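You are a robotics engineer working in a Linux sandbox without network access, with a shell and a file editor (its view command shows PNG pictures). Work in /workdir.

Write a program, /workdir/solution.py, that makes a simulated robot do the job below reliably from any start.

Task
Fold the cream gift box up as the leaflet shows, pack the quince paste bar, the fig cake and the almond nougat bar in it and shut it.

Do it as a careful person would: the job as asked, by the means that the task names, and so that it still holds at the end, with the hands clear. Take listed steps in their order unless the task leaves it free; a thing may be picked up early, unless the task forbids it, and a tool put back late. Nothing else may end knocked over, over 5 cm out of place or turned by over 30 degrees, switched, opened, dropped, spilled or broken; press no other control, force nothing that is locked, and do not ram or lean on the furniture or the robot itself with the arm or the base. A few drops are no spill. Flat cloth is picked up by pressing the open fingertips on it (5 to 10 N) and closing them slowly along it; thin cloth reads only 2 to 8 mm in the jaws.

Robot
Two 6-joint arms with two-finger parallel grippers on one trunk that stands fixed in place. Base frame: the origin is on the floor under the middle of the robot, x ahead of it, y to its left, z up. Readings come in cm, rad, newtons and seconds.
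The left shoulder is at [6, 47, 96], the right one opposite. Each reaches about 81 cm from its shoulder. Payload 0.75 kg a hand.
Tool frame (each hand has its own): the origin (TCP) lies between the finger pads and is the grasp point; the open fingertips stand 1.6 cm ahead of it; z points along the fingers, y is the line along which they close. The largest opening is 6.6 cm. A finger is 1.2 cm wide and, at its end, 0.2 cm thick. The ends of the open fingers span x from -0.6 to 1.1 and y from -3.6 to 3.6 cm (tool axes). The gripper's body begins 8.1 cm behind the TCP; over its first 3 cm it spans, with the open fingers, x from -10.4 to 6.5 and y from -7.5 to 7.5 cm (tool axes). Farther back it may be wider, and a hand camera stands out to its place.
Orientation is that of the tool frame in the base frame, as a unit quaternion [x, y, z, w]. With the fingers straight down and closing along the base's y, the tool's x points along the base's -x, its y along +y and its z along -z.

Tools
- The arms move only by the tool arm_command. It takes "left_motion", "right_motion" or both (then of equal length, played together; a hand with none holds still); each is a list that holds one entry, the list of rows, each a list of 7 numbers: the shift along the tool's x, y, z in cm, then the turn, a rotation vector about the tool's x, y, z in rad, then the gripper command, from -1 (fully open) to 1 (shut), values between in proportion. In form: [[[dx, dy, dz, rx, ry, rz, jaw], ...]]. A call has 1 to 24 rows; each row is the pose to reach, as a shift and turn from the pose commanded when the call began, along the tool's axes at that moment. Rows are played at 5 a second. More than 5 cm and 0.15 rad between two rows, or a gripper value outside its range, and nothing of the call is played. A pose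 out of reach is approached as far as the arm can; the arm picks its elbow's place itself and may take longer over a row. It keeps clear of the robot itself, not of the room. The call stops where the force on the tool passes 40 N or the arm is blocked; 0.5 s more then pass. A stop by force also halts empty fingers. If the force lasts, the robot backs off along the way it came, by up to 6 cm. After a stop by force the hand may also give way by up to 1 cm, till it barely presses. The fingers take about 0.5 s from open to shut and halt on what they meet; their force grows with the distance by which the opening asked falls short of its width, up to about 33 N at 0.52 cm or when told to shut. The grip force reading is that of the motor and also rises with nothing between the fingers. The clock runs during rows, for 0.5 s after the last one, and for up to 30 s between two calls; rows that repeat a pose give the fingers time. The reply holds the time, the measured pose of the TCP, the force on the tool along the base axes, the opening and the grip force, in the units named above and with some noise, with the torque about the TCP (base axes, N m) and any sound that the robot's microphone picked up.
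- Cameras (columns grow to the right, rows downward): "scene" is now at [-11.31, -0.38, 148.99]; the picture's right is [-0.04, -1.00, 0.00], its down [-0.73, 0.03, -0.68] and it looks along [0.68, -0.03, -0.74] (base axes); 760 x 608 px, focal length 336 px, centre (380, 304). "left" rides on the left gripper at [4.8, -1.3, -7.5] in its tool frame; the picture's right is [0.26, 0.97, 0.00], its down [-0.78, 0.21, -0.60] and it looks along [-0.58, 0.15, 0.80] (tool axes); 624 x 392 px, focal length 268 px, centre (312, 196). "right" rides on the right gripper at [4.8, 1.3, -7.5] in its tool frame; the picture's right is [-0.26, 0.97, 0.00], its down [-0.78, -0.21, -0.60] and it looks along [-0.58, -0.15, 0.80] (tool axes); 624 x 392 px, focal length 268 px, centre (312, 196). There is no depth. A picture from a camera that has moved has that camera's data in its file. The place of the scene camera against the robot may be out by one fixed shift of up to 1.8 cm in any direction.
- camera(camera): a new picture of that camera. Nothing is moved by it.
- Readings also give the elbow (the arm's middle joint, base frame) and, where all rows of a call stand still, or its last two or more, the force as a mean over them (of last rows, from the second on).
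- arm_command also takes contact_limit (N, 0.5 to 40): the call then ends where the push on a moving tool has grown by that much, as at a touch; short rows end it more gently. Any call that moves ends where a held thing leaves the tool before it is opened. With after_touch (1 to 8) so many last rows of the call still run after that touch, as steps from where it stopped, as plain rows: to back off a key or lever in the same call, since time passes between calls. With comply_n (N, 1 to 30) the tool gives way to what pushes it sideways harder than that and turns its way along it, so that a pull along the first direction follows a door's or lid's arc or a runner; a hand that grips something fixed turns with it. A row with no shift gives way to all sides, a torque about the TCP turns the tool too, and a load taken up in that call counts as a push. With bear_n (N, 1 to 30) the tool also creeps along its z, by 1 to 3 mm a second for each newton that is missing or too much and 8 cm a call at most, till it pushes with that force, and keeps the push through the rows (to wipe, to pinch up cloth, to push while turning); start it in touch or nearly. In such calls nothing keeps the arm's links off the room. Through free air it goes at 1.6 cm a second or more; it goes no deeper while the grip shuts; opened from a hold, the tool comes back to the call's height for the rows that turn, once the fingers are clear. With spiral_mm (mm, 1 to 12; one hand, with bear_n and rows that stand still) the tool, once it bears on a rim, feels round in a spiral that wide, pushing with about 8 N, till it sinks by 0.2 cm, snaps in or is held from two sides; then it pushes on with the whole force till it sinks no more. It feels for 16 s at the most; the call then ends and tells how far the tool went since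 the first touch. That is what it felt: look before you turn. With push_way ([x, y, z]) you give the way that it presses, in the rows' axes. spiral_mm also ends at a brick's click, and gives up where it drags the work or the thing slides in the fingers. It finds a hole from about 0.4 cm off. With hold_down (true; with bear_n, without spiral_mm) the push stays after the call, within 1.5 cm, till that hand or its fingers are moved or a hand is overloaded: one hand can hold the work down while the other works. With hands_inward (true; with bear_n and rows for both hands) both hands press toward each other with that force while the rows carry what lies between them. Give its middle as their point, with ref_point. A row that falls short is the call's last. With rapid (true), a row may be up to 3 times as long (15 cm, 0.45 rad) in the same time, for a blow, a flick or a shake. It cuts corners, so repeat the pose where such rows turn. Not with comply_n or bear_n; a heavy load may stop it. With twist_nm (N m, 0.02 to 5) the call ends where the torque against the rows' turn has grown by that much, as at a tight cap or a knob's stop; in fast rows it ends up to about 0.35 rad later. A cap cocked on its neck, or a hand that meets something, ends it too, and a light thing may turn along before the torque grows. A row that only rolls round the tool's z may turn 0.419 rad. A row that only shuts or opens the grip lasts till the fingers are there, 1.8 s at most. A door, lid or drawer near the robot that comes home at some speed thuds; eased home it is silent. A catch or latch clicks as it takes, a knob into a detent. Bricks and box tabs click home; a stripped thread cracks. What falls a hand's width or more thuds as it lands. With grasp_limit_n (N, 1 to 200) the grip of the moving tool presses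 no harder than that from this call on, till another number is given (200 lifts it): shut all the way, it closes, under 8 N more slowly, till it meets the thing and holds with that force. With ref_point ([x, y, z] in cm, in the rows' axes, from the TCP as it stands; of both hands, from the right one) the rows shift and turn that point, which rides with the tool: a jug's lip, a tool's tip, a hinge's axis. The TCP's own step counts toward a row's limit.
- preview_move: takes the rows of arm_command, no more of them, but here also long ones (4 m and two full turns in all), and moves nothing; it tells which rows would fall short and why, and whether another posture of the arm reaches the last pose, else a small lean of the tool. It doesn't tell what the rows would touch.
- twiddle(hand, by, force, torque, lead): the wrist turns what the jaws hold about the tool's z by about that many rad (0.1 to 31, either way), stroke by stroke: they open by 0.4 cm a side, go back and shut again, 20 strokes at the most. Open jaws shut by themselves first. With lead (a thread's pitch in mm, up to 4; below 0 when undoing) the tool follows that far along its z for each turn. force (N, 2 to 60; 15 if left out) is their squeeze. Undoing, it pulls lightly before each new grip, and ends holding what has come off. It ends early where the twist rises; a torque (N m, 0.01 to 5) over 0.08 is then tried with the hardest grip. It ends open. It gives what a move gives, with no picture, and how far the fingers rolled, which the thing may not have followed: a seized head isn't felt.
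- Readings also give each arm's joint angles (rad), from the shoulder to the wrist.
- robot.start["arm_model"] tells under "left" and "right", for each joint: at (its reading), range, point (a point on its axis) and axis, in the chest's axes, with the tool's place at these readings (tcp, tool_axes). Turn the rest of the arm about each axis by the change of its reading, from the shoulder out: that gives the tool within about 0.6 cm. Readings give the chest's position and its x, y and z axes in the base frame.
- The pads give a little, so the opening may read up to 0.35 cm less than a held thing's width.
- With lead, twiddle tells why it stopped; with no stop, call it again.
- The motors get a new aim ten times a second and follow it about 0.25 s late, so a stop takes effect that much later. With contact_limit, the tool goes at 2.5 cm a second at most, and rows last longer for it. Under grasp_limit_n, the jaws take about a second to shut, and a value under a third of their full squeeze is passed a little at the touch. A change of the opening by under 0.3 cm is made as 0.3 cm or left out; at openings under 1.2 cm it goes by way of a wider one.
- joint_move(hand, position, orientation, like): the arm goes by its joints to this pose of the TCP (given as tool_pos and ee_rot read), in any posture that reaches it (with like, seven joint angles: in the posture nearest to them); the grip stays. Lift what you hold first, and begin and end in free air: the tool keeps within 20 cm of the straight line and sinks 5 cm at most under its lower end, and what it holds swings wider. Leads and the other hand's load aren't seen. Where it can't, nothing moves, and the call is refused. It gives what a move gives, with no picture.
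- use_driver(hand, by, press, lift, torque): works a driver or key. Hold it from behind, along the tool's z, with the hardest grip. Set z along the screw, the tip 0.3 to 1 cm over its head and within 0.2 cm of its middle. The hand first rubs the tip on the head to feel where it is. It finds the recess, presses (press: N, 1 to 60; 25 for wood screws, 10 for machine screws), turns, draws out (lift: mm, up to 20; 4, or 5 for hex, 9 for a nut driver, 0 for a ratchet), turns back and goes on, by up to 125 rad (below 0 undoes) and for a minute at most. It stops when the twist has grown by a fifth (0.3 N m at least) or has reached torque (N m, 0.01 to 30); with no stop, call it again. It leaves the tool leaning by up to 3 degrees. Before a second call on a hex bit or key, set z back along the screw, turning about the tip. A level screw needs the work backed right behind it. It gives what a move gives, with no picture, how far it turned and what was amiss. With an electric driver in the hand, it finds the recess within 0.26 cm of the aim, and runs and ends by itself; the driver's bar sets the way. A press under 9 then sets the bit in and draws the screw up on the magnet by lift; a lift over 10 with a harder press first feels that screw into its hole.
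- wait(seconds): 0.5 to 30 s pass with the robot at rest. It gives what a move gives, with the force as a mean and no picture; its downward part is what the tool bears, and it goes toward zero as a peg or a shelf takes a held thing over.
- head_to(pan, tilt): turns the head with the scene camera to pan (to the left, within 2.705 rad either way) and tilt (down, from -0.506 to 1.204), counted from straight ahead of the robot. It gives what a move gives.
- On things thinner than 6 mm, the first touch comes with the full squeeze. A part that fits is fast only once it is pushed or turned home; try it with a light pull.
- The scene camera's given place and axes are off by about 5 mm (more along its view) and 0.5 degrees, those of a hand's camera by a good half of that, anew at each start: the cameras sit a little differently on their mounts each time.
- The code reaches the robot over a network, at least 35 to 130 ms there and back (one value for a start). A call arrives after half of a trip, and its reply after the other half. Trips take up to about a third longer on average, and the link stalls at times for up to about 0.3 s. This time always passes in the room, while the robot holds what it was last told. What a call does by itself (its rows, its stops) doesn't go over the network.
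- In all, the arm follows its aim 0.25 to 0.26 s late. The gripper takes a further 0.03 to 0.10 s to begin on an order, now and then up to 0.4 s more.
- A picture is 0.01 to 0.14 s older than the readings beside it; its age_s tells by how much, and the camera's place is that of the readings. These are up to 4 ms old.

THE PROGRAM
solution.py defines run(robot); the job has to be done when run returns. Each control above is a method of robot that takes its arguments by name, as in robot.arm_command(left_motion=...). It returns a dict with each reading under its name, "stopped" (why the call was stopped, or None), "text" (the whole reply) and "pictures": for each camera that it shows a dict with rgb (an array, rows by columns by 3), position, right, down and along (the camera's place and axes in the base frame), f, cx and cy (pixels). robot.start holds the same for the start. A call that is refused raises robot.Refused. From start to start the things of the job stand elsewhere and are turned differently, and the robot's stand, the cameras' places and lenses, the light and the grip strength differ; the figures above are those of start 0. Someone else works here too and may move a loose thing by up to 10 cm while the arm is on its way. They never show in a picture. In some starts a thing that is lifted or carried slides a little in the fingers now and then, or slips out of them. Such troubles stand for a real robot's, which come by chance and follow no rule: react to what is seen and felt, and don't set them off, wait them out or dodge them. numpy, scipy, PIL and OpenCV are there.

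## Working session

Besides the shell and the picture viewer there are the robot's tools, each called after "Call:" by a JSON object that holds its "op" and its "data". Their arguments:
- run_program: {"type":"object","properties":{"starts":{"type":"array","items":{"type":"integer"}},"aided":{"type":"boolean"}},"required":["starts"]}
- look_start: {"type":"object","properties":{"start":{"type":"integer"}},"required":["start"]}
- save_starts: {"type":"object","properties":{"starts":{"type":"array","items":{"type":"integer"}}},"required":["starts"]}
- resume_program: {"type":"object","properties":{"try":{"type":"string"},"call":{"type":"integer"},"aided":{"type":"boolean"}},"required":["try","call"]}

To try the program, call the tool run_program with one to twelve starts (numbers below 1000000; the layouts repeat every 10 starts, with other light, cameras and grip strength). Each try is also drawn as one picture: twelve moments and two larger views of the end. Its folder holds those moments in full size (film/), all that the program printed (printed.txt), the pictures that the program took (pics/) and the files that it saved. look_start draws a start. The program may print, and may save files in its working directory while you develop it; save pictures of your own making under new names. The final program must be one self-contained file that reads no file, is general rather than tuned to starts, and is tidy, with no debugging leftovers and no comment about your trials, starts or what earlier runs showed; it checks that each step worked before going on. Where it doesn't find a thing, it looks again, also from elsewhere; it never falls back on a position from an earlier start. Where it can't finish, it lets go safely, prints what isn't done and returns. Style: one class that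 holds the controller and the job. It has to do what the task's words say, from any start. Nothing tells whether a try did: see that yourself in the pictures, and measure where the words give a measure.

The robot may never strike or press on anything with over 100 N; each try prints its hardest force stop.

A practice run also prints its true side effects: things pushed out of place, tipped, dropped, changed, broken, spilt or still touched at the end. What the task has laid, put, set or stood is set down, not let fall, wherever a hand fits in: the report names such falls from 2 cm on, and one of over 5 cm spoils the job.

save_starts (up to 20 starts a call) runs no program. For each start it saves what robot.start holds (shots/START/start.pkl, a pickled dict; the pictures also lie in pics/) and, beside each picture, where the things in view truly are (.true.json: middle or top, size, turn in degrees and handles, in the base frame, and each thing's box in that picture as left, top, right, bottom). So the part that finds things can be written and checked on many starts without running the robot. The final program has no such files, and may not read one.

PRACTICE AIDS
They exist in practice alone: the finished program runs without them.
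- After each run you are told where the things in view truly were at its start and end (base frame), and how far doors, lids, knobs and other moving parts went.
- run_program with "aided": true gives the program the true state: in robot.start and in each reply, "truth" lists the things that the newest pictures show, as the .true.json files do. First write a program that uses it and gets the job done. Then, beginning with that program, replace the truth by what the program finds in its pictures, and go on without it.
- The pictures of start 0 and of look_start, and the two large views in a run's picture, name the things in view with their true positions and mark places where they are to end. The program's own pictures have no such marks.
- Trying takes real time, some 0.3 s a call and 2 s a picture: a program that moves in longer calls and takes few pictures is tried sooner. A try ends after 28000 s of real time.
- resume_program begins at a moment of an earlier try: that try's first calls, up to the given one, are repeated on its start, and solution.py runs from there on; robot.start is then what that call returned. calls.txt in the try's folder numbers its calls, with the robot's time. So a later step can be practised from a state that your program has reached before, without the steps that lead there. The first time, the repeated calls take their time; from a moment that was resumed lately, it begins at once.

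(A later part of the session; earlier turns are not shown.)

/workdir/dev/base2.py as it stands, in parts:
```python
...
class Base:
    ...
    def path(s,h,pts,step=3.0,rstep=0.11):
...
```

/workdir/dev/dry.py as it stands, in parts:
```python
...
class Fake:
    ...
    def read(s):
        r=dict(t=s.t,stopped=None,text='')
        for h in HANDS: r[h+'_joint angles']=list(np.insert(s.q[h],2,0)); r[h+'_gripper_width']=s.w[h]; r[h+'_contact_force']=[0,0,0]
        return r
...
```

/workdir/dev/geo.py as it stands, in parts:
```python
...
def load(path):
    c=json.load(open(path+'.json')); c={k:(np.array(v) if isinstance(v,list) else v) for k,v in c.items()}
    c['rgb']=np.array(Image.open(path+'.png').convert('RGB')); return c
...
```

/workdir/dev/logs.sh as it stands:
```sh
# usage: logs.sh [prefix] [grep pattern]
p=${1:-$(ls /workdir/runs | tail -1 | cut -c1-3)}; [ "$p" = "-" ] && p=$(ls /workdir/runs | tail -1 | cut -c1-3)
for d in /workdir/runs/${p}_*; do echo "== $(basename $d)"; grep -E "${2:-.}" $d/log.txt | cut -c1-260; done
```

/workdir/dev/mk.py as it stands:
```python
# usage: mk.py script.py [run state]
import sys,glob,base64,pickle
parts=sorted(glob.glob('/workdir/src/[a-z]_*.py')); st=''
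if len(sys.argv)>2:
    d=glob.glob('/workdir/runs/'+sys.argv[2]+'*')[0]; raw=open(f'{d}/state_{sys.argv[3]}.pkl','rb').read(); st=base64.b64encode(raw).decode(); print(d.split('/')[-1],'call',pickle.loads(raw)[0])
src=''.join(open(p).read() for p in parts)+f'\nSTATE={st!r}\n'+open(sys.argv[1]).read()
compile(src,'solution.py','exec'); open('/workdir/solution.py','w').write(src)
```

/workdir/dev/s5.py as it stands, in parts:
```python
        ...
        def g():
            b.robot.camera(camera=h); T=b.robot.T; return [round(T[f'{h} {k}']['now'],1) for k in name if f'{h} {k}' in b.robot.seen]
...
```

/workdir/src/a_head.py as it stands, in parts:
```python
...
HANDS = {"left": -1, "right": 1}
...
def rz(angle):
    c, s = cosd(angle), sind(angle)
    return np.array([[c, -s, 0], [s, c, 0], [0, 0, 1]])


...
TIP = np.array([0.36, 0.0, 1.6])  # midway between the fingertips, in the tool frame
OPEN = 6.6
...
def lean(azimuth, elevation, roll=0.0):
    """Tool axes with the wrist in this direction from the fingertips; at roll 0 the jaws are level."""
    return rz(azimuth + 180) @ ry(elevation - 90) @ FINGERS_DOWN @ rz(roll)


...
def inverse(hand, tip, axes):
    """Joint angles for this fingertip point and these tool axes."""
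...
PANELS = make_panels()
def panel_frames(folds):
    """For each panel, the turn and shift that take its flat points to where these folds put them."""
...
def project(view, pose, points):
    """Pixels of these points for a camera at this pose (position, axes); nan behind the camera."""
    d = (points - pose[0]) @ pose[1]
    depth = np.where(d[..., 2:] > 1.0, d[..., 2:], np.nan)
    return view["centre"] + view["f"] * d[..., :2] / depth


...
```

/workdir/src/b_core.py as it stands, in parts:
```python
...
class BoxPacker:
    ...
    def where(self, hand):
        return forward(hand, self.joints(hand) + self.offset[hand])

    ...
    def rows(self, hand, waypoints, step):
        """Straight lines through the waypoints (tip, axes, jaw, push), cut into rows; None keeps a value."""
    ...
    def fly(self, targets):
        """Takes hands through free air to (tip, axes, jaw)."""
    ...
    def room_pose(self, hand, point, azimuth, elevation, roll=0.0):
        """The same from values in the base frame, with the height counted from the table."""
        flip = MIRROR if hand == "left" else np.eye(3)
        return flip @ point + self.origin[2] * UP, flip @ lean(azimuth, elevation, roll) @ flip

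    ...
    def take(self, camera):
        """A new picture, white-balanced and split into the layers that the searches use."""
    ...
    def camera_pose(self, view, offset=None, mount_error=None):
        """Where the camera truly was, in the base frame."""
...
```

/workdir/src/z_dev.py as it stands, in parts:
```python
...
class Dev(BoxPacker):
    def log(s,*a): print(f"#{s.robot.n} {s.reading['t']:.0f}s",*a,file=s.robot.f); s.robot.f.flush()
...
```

```bash
cd /workdir && sh dev/logs.sh
```

```text
== 021_start7
#55 113s right front ear el 80 H 18 in [-0.16  0.13  0.04] [16. -5.  4.]
#57 115s      up [-0.15  0.07  0.6 ] [12.  1. -6.] [6.9]
#59 118s      top [-0.73  0.08  2.33] [12. -2. -2.] [26.6]
#61 120s      rest [7.8] [39.3, -0.6, 74.1] -86.0
#70 134s right back ear el 80 H 18 in [-0.27 -0.01  0.02] [16. -4.  8.]
#72 136s      up [-0.24  0.1   0.13] [ 6. 10. -7.] [0.6]
#74 138s      top [-0.52 -0.01  1.6 ] [ 9.  4. -3.] [18.2]
#76 141s      rest [3.6] [39.4, -0.7, 74.1] -86.0
#85 154s right wing el 67 H 20 in [-0.17  0.08  0.08] [ 20. -11.   7.]
#87 156s      up [-0.31  0.15  0.82] [17. -4. -2.] [10.9]
#89 158s      top [-0.46  0.16  1.55] [13. -3.  0.] [20.2]
#91 160s      rest [4.2] [39.5, -0.7, 74.2] -85.0
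#101 180s left front ear el 55 H 18 in [-0.19  0.2   0.08] [15. -4.  5.]
#103 182s      up [-0.54  0.33  1.14] [12.  1. -4.] [11.5]
#105 184s      top [-1.25  0.32  2.85] [ 5.  3. -4.] [30.0]
#107 187s      rest [9.2] [39.7, -1.0, 74.1] -84.0
#116 200s left back ear el 65 H 18 in [-0.03  0.41  0.23] [21. -9.  6.]
#118 203s      up [-0.28  0.6   1.  ] [13. -1. -6.] [8.6]
#120 205s      top [-0.84  0.55  2.64] [10.  0. -1.] [27.0]
#122 208s      rest [7.7] [39.9, -1.1, 74.1] -85.0
#131 220s left wing el 55 H 20 in [-0.12  0.21  0.19] [ 23. -14.   6.]
#133 222s      up [-0.57  0.22  0.89] [ 0.  8. -5.] [0.5]
#135 224s      top [-3.82 -2.59  2.03] [-7. 10. -4.] [0.4]
#137 227s      rest [0.4] [40.1, -1.2, 74.2] -85.0
```

```bash
cd /workdir && cat dev/geo.py; ls runs/021_start7/film runs/021_start7/pics | head -70 | tr '\n' ' '; python3 - <<'EOF'
from PIL import Image
import glob
f=sorted(glob.glob('/workdir/runs/021_start7/film/*'))
print([ (x.split('/')[-1],Image.open(x).size) for x in f])
EOF
```

```text
import numpy as np, json
from PIL import Image
def load(path):
    c=json.load(open(path+'.json')); c={k:(np.array(v) if isinstance(v,list) else v) for k,v in c.items()}
    c['rgb']=np.array(Image.open(path+'.png').convert('RGB')); return c
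def ray(c,u,v): 
    d=c['along']+c['right']*(u-c['cx'])/c['f']+c['down']*(v-c['cy'])/c['f']; return d/np.linalg.norm(d)
def onz(c,u,v,z=74.0):
    d=ray(c,u,v); return c['position']+d*(z-c['position'][2])/d[2]
def proj(c,P):
    d=np.asarray(P,float)-c['position']; z=d@c['along']
    return np.stack([c['cx']+c['f']*(d@c['right'])/z, c['cy']+c['f']*(d@c['down'])/z],-1)
def tri(obs):
    A=np.zeros((3,3)); b=np.zeros(3)
    for c,u,v in obs:
        d=ray(c,u,v); M=np.eye(3)-np.outer(d,d); A+=M; b+=M@c['position']
    return np.linalg.solve(A,b)
runs/021_start7/film: 00_100s.png 01_106s.png 02_115s.png 03_123s.png 04_130s.png 05_146s.png 06_158s.png 07_175s.png 08_187s.png 09_196s.png 10_216s.png 11_233s.png  runs/021_start7/pics: 065_scene.json 065_scene.png 071_scene.json 071_scene.png 072_right.json 072_right.png 077_right.json 077_right.png 079_right.json 079_right.png 081_right.json 081_right.png 089_scene.json 089_scene.png 090_right.json 090_right.png 094_right.json 094_right.png 097_right.json 097_right.png 099_right.json 099_right.png 106_scene.json 106_scene.png 107_right.json 107_right.png 111_right.json 111_right.png 114_right.json 114_right.png 116_right.json 116_right.png 125_scene.json 125_scene.png 126_left.json 126_left.png 130_left.json 130_left.png 132_left.json 132_left.png 135_left.json 135_left.png 141_scene.json 141_scene.png 142_left.json 142_left.png 146_left.json 146_left.png 148_left.json 148_left.png 151_left.json 151_left.png 157_scene.json 157_scene.png 158_left.json [('00_100s.png', (640, 400)), ('01_106s.png', (640, 400)), ('02_115s.png', (640, 400)), ('03_123s.png', (640, 400)), ('04_130s.png', (640, 400)), ('05_146s.png', (640, 400)), ('06_158s.png', (640, 400)), ('07_175s.png', (640, 400)), ('08_187s.png', (640, 400)), ('09_196s.png', (640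, 400)), ('10_216s.png', (640, 400)), ('11_233s.png', (640, 400))]
```

View /workdir/runs/021_start7/film.png

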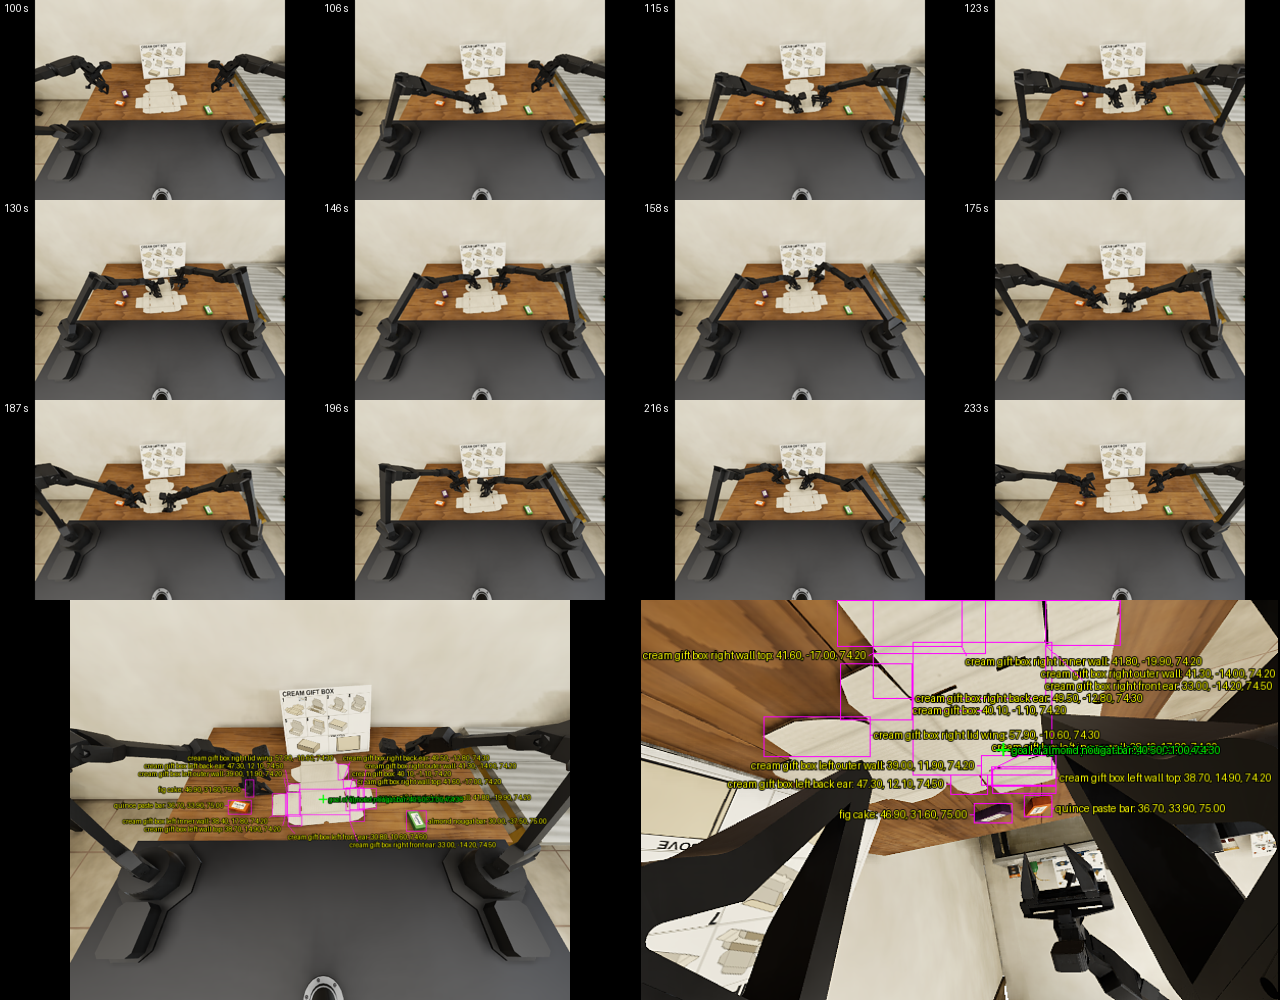

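```bash
cd /workdir && python3 - <<'EOF'
from PIL import Image
import glob
a=Image.open('runs/021_start7/pics/065_scene.png').convert('RGB').crop((315,120,465,235)).resize((900,690),Image.LANCZOS)
fs=['runs/021_start7/pics/126_left.png','runs/021_start7/pics/142_left.png']
M=Image.new('RGB',(1524,784)); M.paste(a,(0,0))
for i,f in enumerate(fs): M.paste(Image.open(f).convert('RGB').rotate(180),(900,392*i))
M.save('v/b.png')
EOF
ls v | head -50 | tr '\n' ' '
```

```text
a.png b.png m0.png m1.png 
```

View /workdir/v/b.png

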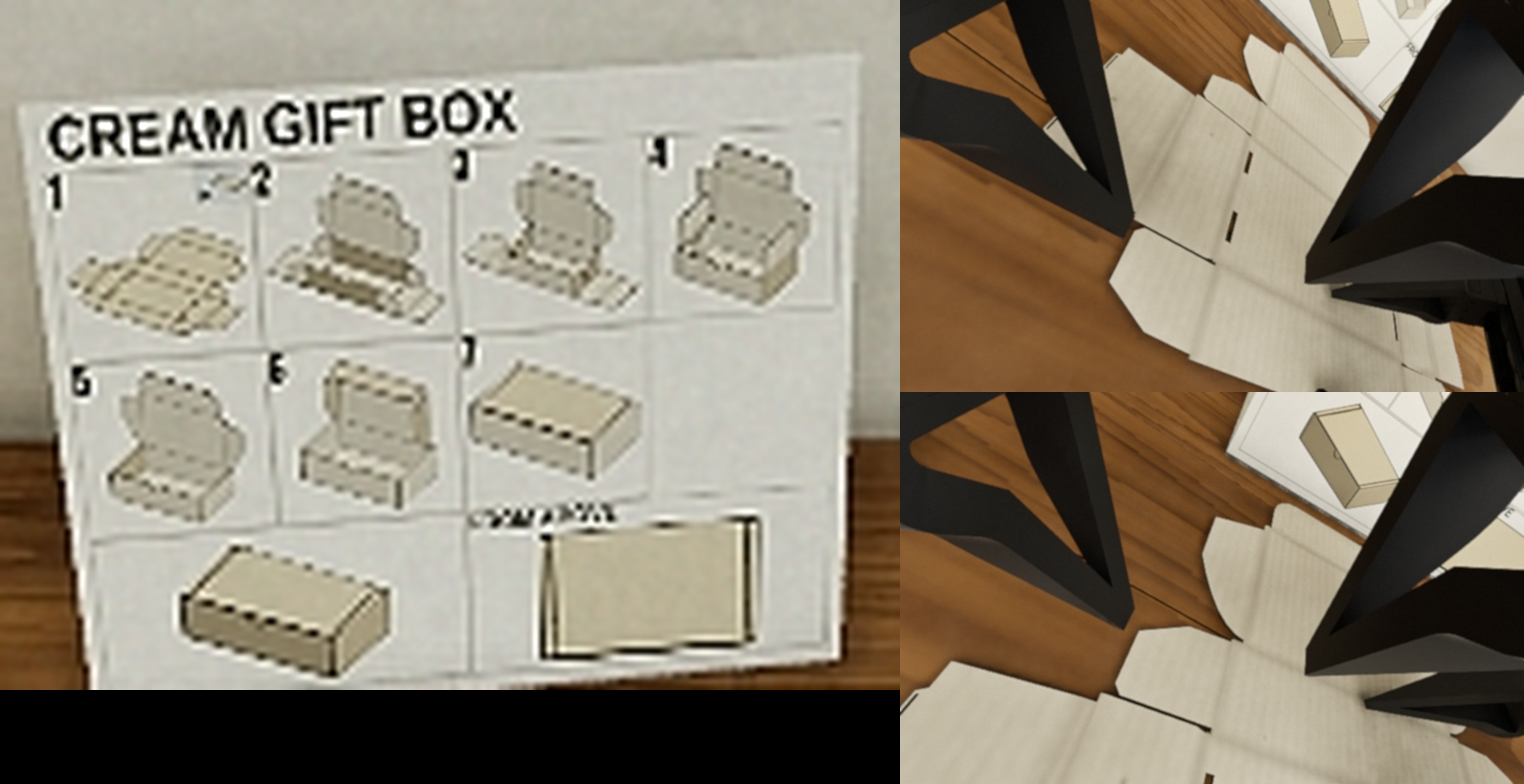

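```bash
cd /workdir && cat > dev/s6.py <<'EOF'
def script(b):
    out=[]
    for rp in (((40,-8,16),-90,10,0),((40,-4,22),-150,80,0),((40,-4,22),-135,75,90)):
        for lp in (((40,-24,22),-90,40,0),):
            try: b.fly({'right':(*b.room_pose('right',*rp),OPEN),'left':(*b.room_pose('left',*lp),OPEN)})
            except OutOfReach as e: b.log(e); continue
            v=b.take('left'); s=b.take('scene'); out.append((b.camera_pose(v),v['f'],v['centre'],b.camera_pose(s),s['f'],s['centre'],b.where('right'),b.where('left')))
    pickle.dump(out,open('hand.pkl','wb'))
EOF
python3 dev/mk.py dev/s6.py 016_start7 ready && python3 dev/dry.py; cat /tmp/dry/log.txt
```

```text
016_start7 call 47
dry ok, calls 10 time 13
```

Call:
{"op": "resume_program", "data": {"try": "016_start7", "call": 47}}

```text
start 7: the program ran to its end; ended at 114 s after 10 calls; force stops 0; side effects: none; picture: runs/022_start7/film.png
truly, at the start (base frame, cm): cream gift box middle [37.3, -10.1, 74.1], turned -60.0 degrees; quince paste bar middle [36.7, 33.9, 75.0], turned -105.0 degrees; cream gift box inside top [37.6, -9.9, 74.3], turned -60.0 degrees; fig cake middle [46.9, 31.6, 75.0], turned 27.0 degrees; almond nougat bar middle [30.0, -37.5, 75.0], turned -171.0 degrees; cream gift box left inner wall middle [27.8, 6.3, 74.1], turned to 0.0 degrees (shut 90.0, open 0.0); cream gift box left wall top middle [29.3, 3.8, 74.1], turned to 0.0 degrees (shut 90.0, open 0.0); cream gift box left back ear middle [38.2, 4.9, 74.1], turned to 0.0 degrees (shut 90.0, open 0.0); cream gift box front wall middle [30.1, -14.3, 74.1], turned to 0.0 degrees (shut 90.0, open 0.0); cream gift box left outer wall middle [30.8, 1.2, 74.1], turned to -0.0 degrees (shut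 90.0, open 0.0); cream gift box right front ear middle [36.4, -25.0, 74.1], turned to -0.0 degrees (shut 90.0, open 0.0); cream gift box left lid wing middle [46.2, 8.0, 74.1], turned to 0.0 degrees (shut 90.0, open 0.0); cream gift box right outer wall middle [43.8, -21.3, 74.1], turned to -0.0 degrees (shut 90.0, open 0.0); cream gift box left front ear middle [23.9, -3.4, 74.1], turned to -0.0 degrees (shut 90.0, open 0.0); cream gift box right wall top middle [45.3, -23.9, 74.1], turned to 0.0 degrees (shut 90.0, open 0.0); cream gift box back wall middle [44.6, -5.8, 74.1], turned to -0.0 degrees (shut 90.0, open 0.0)
truly, at the end (base frame, cm): cream gift box middle [39.2, -0.4, 74.2], turned -86.0 degrees; quince paste bar middle [36.7, 33.9, 75.0], turned -105.0 degrees; cream gift box inside top [39.6, -0.4, 74.3], turned -86.0 degrees; fig cake middle [46.9, 31.6, 75.0], turned 27.0 degrees; almond nougat bar middle [30.0, -37.5, 75.0], turned -171.0 degrees; cream gift box left inner wall middle [37.8, 18.4, 74.2], turned to 0.0 degrees (shut 90.0, open 0.0); cream gift box back wall middle [47.6, 0.2, 74.1], turned to 0.0 degrees (shut 90.0, open 0.0); cream gift box right outer wall middle [40.2, -13.4, 74.2], turned to 0.0 degrees (shut 90.0, open 0.0); cream gift box left wall top middle [38.0, 15.5, 74.2], turned to 0.0 degrees (shut 90.0, open 0.0); cream gift box front wall middle [30.9, -1.1, 74.2], turned to -0.0 degrees (shut 90.0, open 0.0); cream gift box right back ear middle [48.4, -12.3, 74.2], turned to 0.0 degrees (shut 90.0, open 0.0); cream gift box right wall top middle [40.4, -16.4, 74.2], turned to 0.0 degrees (shut 90.0, open 0.0); cream gift box right front ear middle [31.9, -13.5, 74.2], turned to 0.0 degrees (shut 90.0, open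 0.0); cream gift box left outer wall middle [38.2, 12.5, 74.2], turned to 0.0 degrees (shut 90.0, open 0.0); cream gift box left back ear middle [46.5, 12.7, 74.2], turned to 0.0 degrees (shut 90.0, open 0.0); cream gift box right inner wall middle [40.6, -19.3, 74.2], turned to 0.0 degrees (shut 90.0, open 0.0)
truly, parts that move: cream gift box left inner wall turns from 90 (shut) to 0 (open) degrees: 0 at the start, 0 to 0 on the way, 0 at the end; cream gift box left wall top turns from 90 (shut) to 0 (open) degrees: 0 at the start, 0 to 0 on the way, 0 at the end; cream gift box left back ear turns from 90 (shut) to 0 (open) degrees: 0 at the start, 0 to 0 on the way, 0 at the end; cream gift box front wall turns from 90 (shut) to 0 (open) degrees: 0 at the start, 0 to 0 on the way, -0 at the end; cream gift box left outer wall turns from 90 (shut) to 0 (open) degrees: -0 at the start, -0 to -0 on the way, 0 at the end; cream gift box right front ear turns from 90 (shut) to 0 (open) degrees: -0 at the start, -0 to -0 on the way, 0 at the end; cream gift box left lid wing turns from 90 (shut) to 0 (open) degrees: 0 at the start, 0 to 0 on the way, 0 at the end; cream gift box right outer wall turns from 90 (shut) to 0 (open) degrees: -0 at the start, -0 to -0 on the way, 0 at the end
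```

```bash
cd /workdir && sh dev/logs.sh; cat > dev/hand.py <<'EOF'
# shape of a hand in its tool frame: convex parts
import numpy as np, itertools
def boxpts(x,y,z): return np.array(list(itertools.product(x,y,z)),float)
def parts(jaw):
    out={}
    for s in (-1,1):
        out[f'finger{s}']=np.concatenate([boxpts((-0.16,0.88),(s*jaw/2,s*(jaw/2+0.2)),(1.6,)),boxpts((-1.6,1.6),(s*jaw/2,s*(jaw/2+2.7)),(-6.0,-8.1))])
    out['rail']=boxpts((-2.2,2.2),(-7.5,7.5),(-8.1,-10.5))
    out['cam']=boxpts((2,6.5),(-2.5,3.5),(-7,-11))
    out['d405']=boxpts((-10.4,-2),(-2.5,2.5),(-8.1,-12.5))
    out['body']=boxpts((-2.5,2.5),(-3.5,3.5),(-10.5,-20))
    return out
EOF
cat > /tmp/o.py <<'EOF'
exec(open('/workdir/src/a_head.py').read())
import pickle,glob,sys
sys.path.insert(0,'/workdir/dev'); from hand import parts
d=sorted(glob.glob('/workdir/runs/*'))[-1]; out=pickle.load(open(d+'/hand.pkl','rb'))
L=sorted(glob.glob(d+'/pics/*left.png'))[-len(out):]; rows=[]
for f,(cp,F,c,sp,sF,sc,(tip,R),_) in zip(L,out):
    im=cv2.imread(f); im=np.uint8(255*(im/255)**0.5); im=cv2.resize(im,None,fx=2,fy=2,interpolation=cv2.INTER_CUBIC)
    for n,P in parts(6.6).items():
        px=project({'f':F,'centre':c},cp,tip+(P-TIP)@R.T)*2
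        cv2.polylines(im,[cv2.convexHull(np.int32(px))],True,(0,0,255),1)
    m=np.int32(project({'f':F,'centre':c},cp,tip+R@[0,0,-8])*2); im=cv2.copyMakeBorder(im,300,300,300,300,0)
    rows.append(im[m[1]+50:m[1]+550,m[0]+50:m[0]+550][::-1,::-1])
cv2.imwrite('/workdir/v/b.png',np.hstack(rows))
EOF
python3 /tmp/o.py
```

```text
== 022_start7
```

View /workdir/v/b.png

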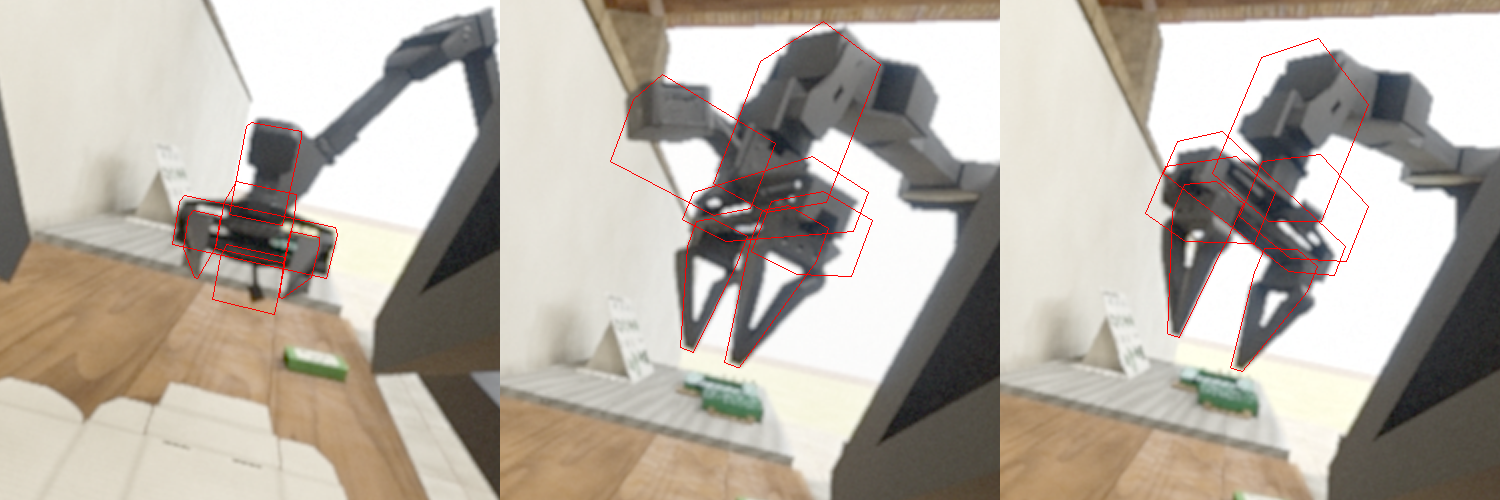

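```bash
cd /workdir && cat > dev/hand.py <<'EOF'
# shape of a hand in its tool frame (convex parts), clearances and drawings; needs a_head names in globals
import numpy as np, itertools, functools
from scipy.spatial import ConvexHull
def boxpts(x,y,z): return np.array(list(itertools.product(x,y,z)),float)
@functools.lru_cache(None)
def parts(jaw,side=1):
    out={}
    for s in (-1,1):
        out['f%s'%('+' if s>0 else '-')]=np.concatenate([boxpts((-0.16,0.88),(s*jaw/2,s*(jaw/2+0.2)),(1.6,)),boxpts((-2.0,2.3),(s*jaw/2,s*(jaw/2+2.2)),(-4.6,)),boxpts((-1.8,2.0),(s*jaw/2,s*(jaw/2+2.8)),(-8.1,))])
    out['rail']=boxpts((-2.8,2.5),(-7.5,7.5),(-8.1,-10.5))
    out['cam']=np.concatenate([boxpts((4.0,6.5),(side*0.2,side*2.4),(-7.2,-9)),boxpts((2,),(0,side*1.5),(-9,-10.5))])
    out['d405']=np.concatenate([boxpts((-10.4,-6),(-2.3,2.3),(-9.5,-14)),boxpts((-2.5,),(-2,2),(-9.5,-12))])
    out['body']=boxpts((-2.8,2.5),(-3.5,3.5),(-10.5,-22))
    res={}
    for n,P in out.items():
        H=ConvexHull(P); E=set()
        for s in H.simplices: E|={tuple(sorted(p)) for p in itertools.combinations(s,2)}
        S=np.concatenate([np.linspace(P[a],P[b],max(2,int(np.linalg.norm(P[a]-P[b])/0.8))) for a,b in E])
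        res[n]=(P,np.unique(H.equations.round(6),axis=0),S)
    return res
def panel_grid(outline):
    lo,hi=outline.min(0),outline.max(0); g=np.array([(u,v,0.15) for u in np.arange(lo[0],hi[0],0.5) for v in np.arange(lo[1],hi[1],0.5)])
    c=np.float32(outline[:,:2]); g=g[[cv2.pointPolygonTest(c,(float(p[0]),float(p[1])),False)>0 for p in g]]
    return np.concatenate([g.reshape(-1,3),outline]+[np.linspace(a,b,int(np.linalg.norm(a-b)/0.3)+2) for a,b in zip(outline,np.roll(outline,1,0))])
GRID={n:panel_grid(p[3]) for n,p in PANELS.items()}
def sdist(eq,pts): return (pts@eq[:,:3].T+eq[:,3]).max(1).min()
def clearances(hands,origin,yaw,folds,far=66):
    out={}; fr=panel_frames(folds); W={n:origin+(g@fr[n][0].T+fr[n][1])@rz(yaw).T for n,g in GRID.items()}
    world={}
    for h,(tip,R,jaw) in hands.items():
        ps=parts(round(float(jaw),1),HANDS[h]); loc={n:(w-tip)@R+TIP for n,w in W.items()}
        for n,(P,eq,S) in ps.items():
            S=tip+(S-TIP)@R.T; world[h,n]=S; k=h[0].upper()+'.'+n
            out[k,'table']=S[:,2].min()-origin[2]
            out[k,'platform']=np.maximum(S[:,0]-19.5,S[:,2]-83).min(); out[k,'leaflet']=far-S[:,0].max()
            for m,l in loc.items(): out[k,m]=sdist(eq,l)-0.15
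    if len(hands)==2:
        for a,b_ in (('left','right'),('right','left')):
            tip,R,jaw=hands[a]
            for n,(P,eq,S) in parts(round(float(jaw),1),HANDS[a]).items():
                for m in parts(6.6):
                    key=('L.'+n,'R.'+m) if a=='left' else ('L.'+m,'R.'+n)
                    out[key]=min(out.get(key,99),sdist(eq,(world[b_,m]-tip)@R+TIP))
    return out
def tight(c,limit=0.8): return {k:round(float(v),1) for k,v in sorted(c.items(),key=lambda x:x[1]) if v<(limit if k[1][:2]!='R.' else limit+1)}
def draw(hands,origin,yaw,folds,label='',S=7):
    ims=[]; fr=panel_frames(folds)
    for ax,c in (((0,1),(0,4)),((0,2),(0,15)),((1,2),(2,15))):
        im=np.full((40*S,56*S if ax[0]==0 else 44*S,3),255,np.uint8); px=lambda P:np.int32(np.c_[(P[:,ax[0]]-c[0])*S+im.shape[1]/2,-(P[:,ax[1]]-c[1])*S+im.shape[0]/2])
        for n,p in PANELS.items(): cv2.polylines(im,[px(p[3]@fr[n][0].T+fr[n][1])],True,(0,140,0),1,cv2.LINE_AA)
        for h,(tip,R,jaw) in hands.items():
            for n,(P,_,_) in parts(round(float(jaw),1),HANDS[h]).items(): cv2.polylines(im,[cv2.convexHull(px((tip+(P-TIP)@R.T-origin)@rz(yaw)))],True,(200,0,0) if h=='left' else (0,0,220),1,cv2.LINE_AA)
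        cv2.rectangle(im,(0,0),(im.shape[1]-1,im.shape[0]-1),(0,0,0)); ims.append(im)
    cv2.putText(ims[0],label,(4,14),0,0.5,(0,0,0)); return np.hstack(ims)
EOF
cat > /tmp/r.py <<'EOF'
exec(open('/workdir/src/a_head.py').read())
np.set_printoptions(precision=2,suppress=True,linewidth=200)
def J(p,az,el,roll,cx=39.5):
    R=rz(-90)@lean(az,el,roll); tip=np.array([cx,0,74])+rz(-90)@np.array(p,float)
    try: return str(inverse('right',tip,R)[[1,3,4,5]])
    except OutOfReach as e: return 'X '+str(e)[-28:]
for name,p,az in (('side',(18,0,3),0),('side',(9,0,3),0),('front',(2,-8,2),-90),('front',(2,-8,2),-65),('wing',(11,17,2),-10)):
    for roll in (0,90,180,-90):
        print(name,p,az,'roll',roll,' | '.join(J(p,az,el,roll) for el in (20,35,55,75,90)))
EOF
python3 /tmp/r.py
```

```text
side (18, 0, 3) 0 roll 0 [ 0.78  1.7   1.16 -2.81] | [ 0.63  1.56  0.89 -2.59] | [ 0.51  1.08  0.62 -2.01] | [ 0.51  0.35  0.66 -1.22] | [ 0.58  0.    0.88 -0.85]
side (18, 0, 3) 0 roll 90 [ 0.79  1.7   1.16 -1.23] | [ 0.64  1.55  0.89 -1.02] | [ 0.52  1.08  0.62 -0.45] | [0.52 0.35 0.66 0.34] | [0.58 0.   0.88 0.71]
side (18, 0, 3) 0 roll 180 [0.8  1.7  1.16 0.32] | [0.64 1.57 0.89 0.53] | [0.52 1.1  0.62 1.1 ] | [0.51 0.36 0.65 1.9 ] | [0.57 0.   0.87 2.28]
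side (18, 0, 3) 0 roll -90 [0.78 1.71 1.16 1.89] | [0.63 1.57 0.89 2.1 ] | [0.51 1.1  0.61 2.67] | [ 0.5   0.36  0.65 -2.8 ] | [ 0.57  0.    0.87 -2.42]
side (9, 0, 3) 0 roll 0 [ 0.81  1.88  1.06 -2.72] | [ 0.69  1.67  0.78 -2.46] | [ 0.61  1.    0.57 -1.73] | [ 0.65  0.27  0.75 -0.98] | [ 0.76  0.    1.04 -0.72]
side (9, 0, 3) 0 roll 90 [ 0.83  1.87  1.06 -1.15] | [ 0.7   1.66  0.78 -0.89] | [ 0.62  1.    0.57 -0.17] | [0.66 0.28 0.75 0.58] | [0.76 0.   1.04 0.84]
side (9, 0, 3) 0 roll 180 [0.83 1.89 1.07 0.4 ] | [0.7  1.68 0.78 0.66] | [0.61 1.02 0.57 1.37] | [0.64 0.28 0.74 2.14] | [0.74 0.   1.03 2.41]
side (9, 0, 3) 0 roll -90 [0.82 1.89 1.06 1.97] | [0.69 1.69 0.78 2.23] | X limit: [0.61 1.02 0.56 2.95] | [ 0.64  0.28  0.74 -2.56] | [ 0.74  0.    1.03 -2.29]
front (2, -8, 2) -90 roll 0 [ 0.96 -1.46  1.22  2.49] | [ 0.84 -1.26  1.01  2.29] | [ 0.74 -0.84  0.84  1.86] | [ 0.74 -0.31  0.88  1.34] | [0.81 0.   1.05 1.05]
front (2, -8, 2) -90 roll 90 [ 0.96 -1.46  1.22 -2.21] | [ 0.84 -1.27  1.01 -2.4 ] | [ 0.74 -0.85  0.83 -2.83] | [ 0.73 -0.32  0.87  2.92] | [0.79 0.   1.04 2.62]
front (2, -8, 2) -90 roll 180 [ 0.98 -1.46  1.22 -0.64] | [ 0.85 -1.26  1.01 -0.83] | [ 0.75 -0.84  0.83 -1.26] | [ 0.74 -0.32  0.87 -1.79] | [ 0.8   0.    1.04 -2.08]
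front (2, -8, 2) -90 roll -90 [ 0.98 -1.45  1.22  0.91] | [ 0.85 -1.25  1.02  0.72] | [ 0.75 -0.83  0.84  0.29] | [ 0.75 -0.31  0.88 -0.23] | [ 0.81  0.    1.06 -0.51]
front (2, -8, 2) -65 roll 0 [ 0.84 -2.05  1.02  2.79] | [ 0.71 -1.84  0.72  2.53] | [ 0.64 -1.05  0.49  1.68] | [ 0.69 -0.25  0.73  0.85] | [0.81 0.   1.06 0.61]
front (2, -8, 2) -65 roll 90 [ 0.84 -2.06  1.03 -1.9 ] | [ 0.71 -1.86  0.72 -2.16] | X t: [ 0.63 -1.08  0.48 -3.  ] | [ 0.68 -0.25  0.71  2.43] | [0.79 0.   1.04 2.18]
front (2, -8, 2) -65 roll 180 [ 0.85 -2.05  1.03 -0.34] | [ 0.72 -1.85  0.72 -0.59] | [ 0.64 -1.08  0.48 -1.42] | [ 0.68 -0.26  0.71 -2.27] | [ 0.79  0.    1.04 -2.52]
front (2, -8, 2) -65 roll -90 [ 0.85 -2.04  1.03  1.22] | [ 0.72 -1.83  0.72  0.96] | [ 0.65 -1.05  0.49  0.12] | [ 0.69 -0.25  0.72 -0.7 ] | [ 0.81  0.    1.06 -0.95]
wing (11, 17, 2) -10 roll 0 [ 1.06  1.69  0.98 -2.33] | [ 0.97  1.34  0.8  -2.  ] | [ 0.95  0.7   0.8  -1.37] | [ 1.09  0.21  1.15 -0.91] | X the right arm is too short
wing (11, 17, 2) -10 roll 90 [ 1.07  1.68  0.98 -0.75] | [ 0.98  1.34  0.8  -0.43] | [0.96 0.7  0.8  0.2 ] | [1.09 0.21 1.15 0.65] | X the right arm is too short
wing (11, 17, 2) -10 roll 180 [1.07 1.69 0.98 0.8 ] | [0.98 1.36 0.8  1.12] | [0.95 0.71 0.79 1.75] | [1.07 0.22 1.12 2.21] | X the right arm is too short
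wing (11, 17, 2) -10 roll -90 [1.06 1.7  0.98 2.36] | [0.96 1.36 0.79 2.69] | X t: [ 0.94  0.71  0.78 -2.96] | [ 1.06  0.22  1.12 -2.49] | X the right arm is too short
```

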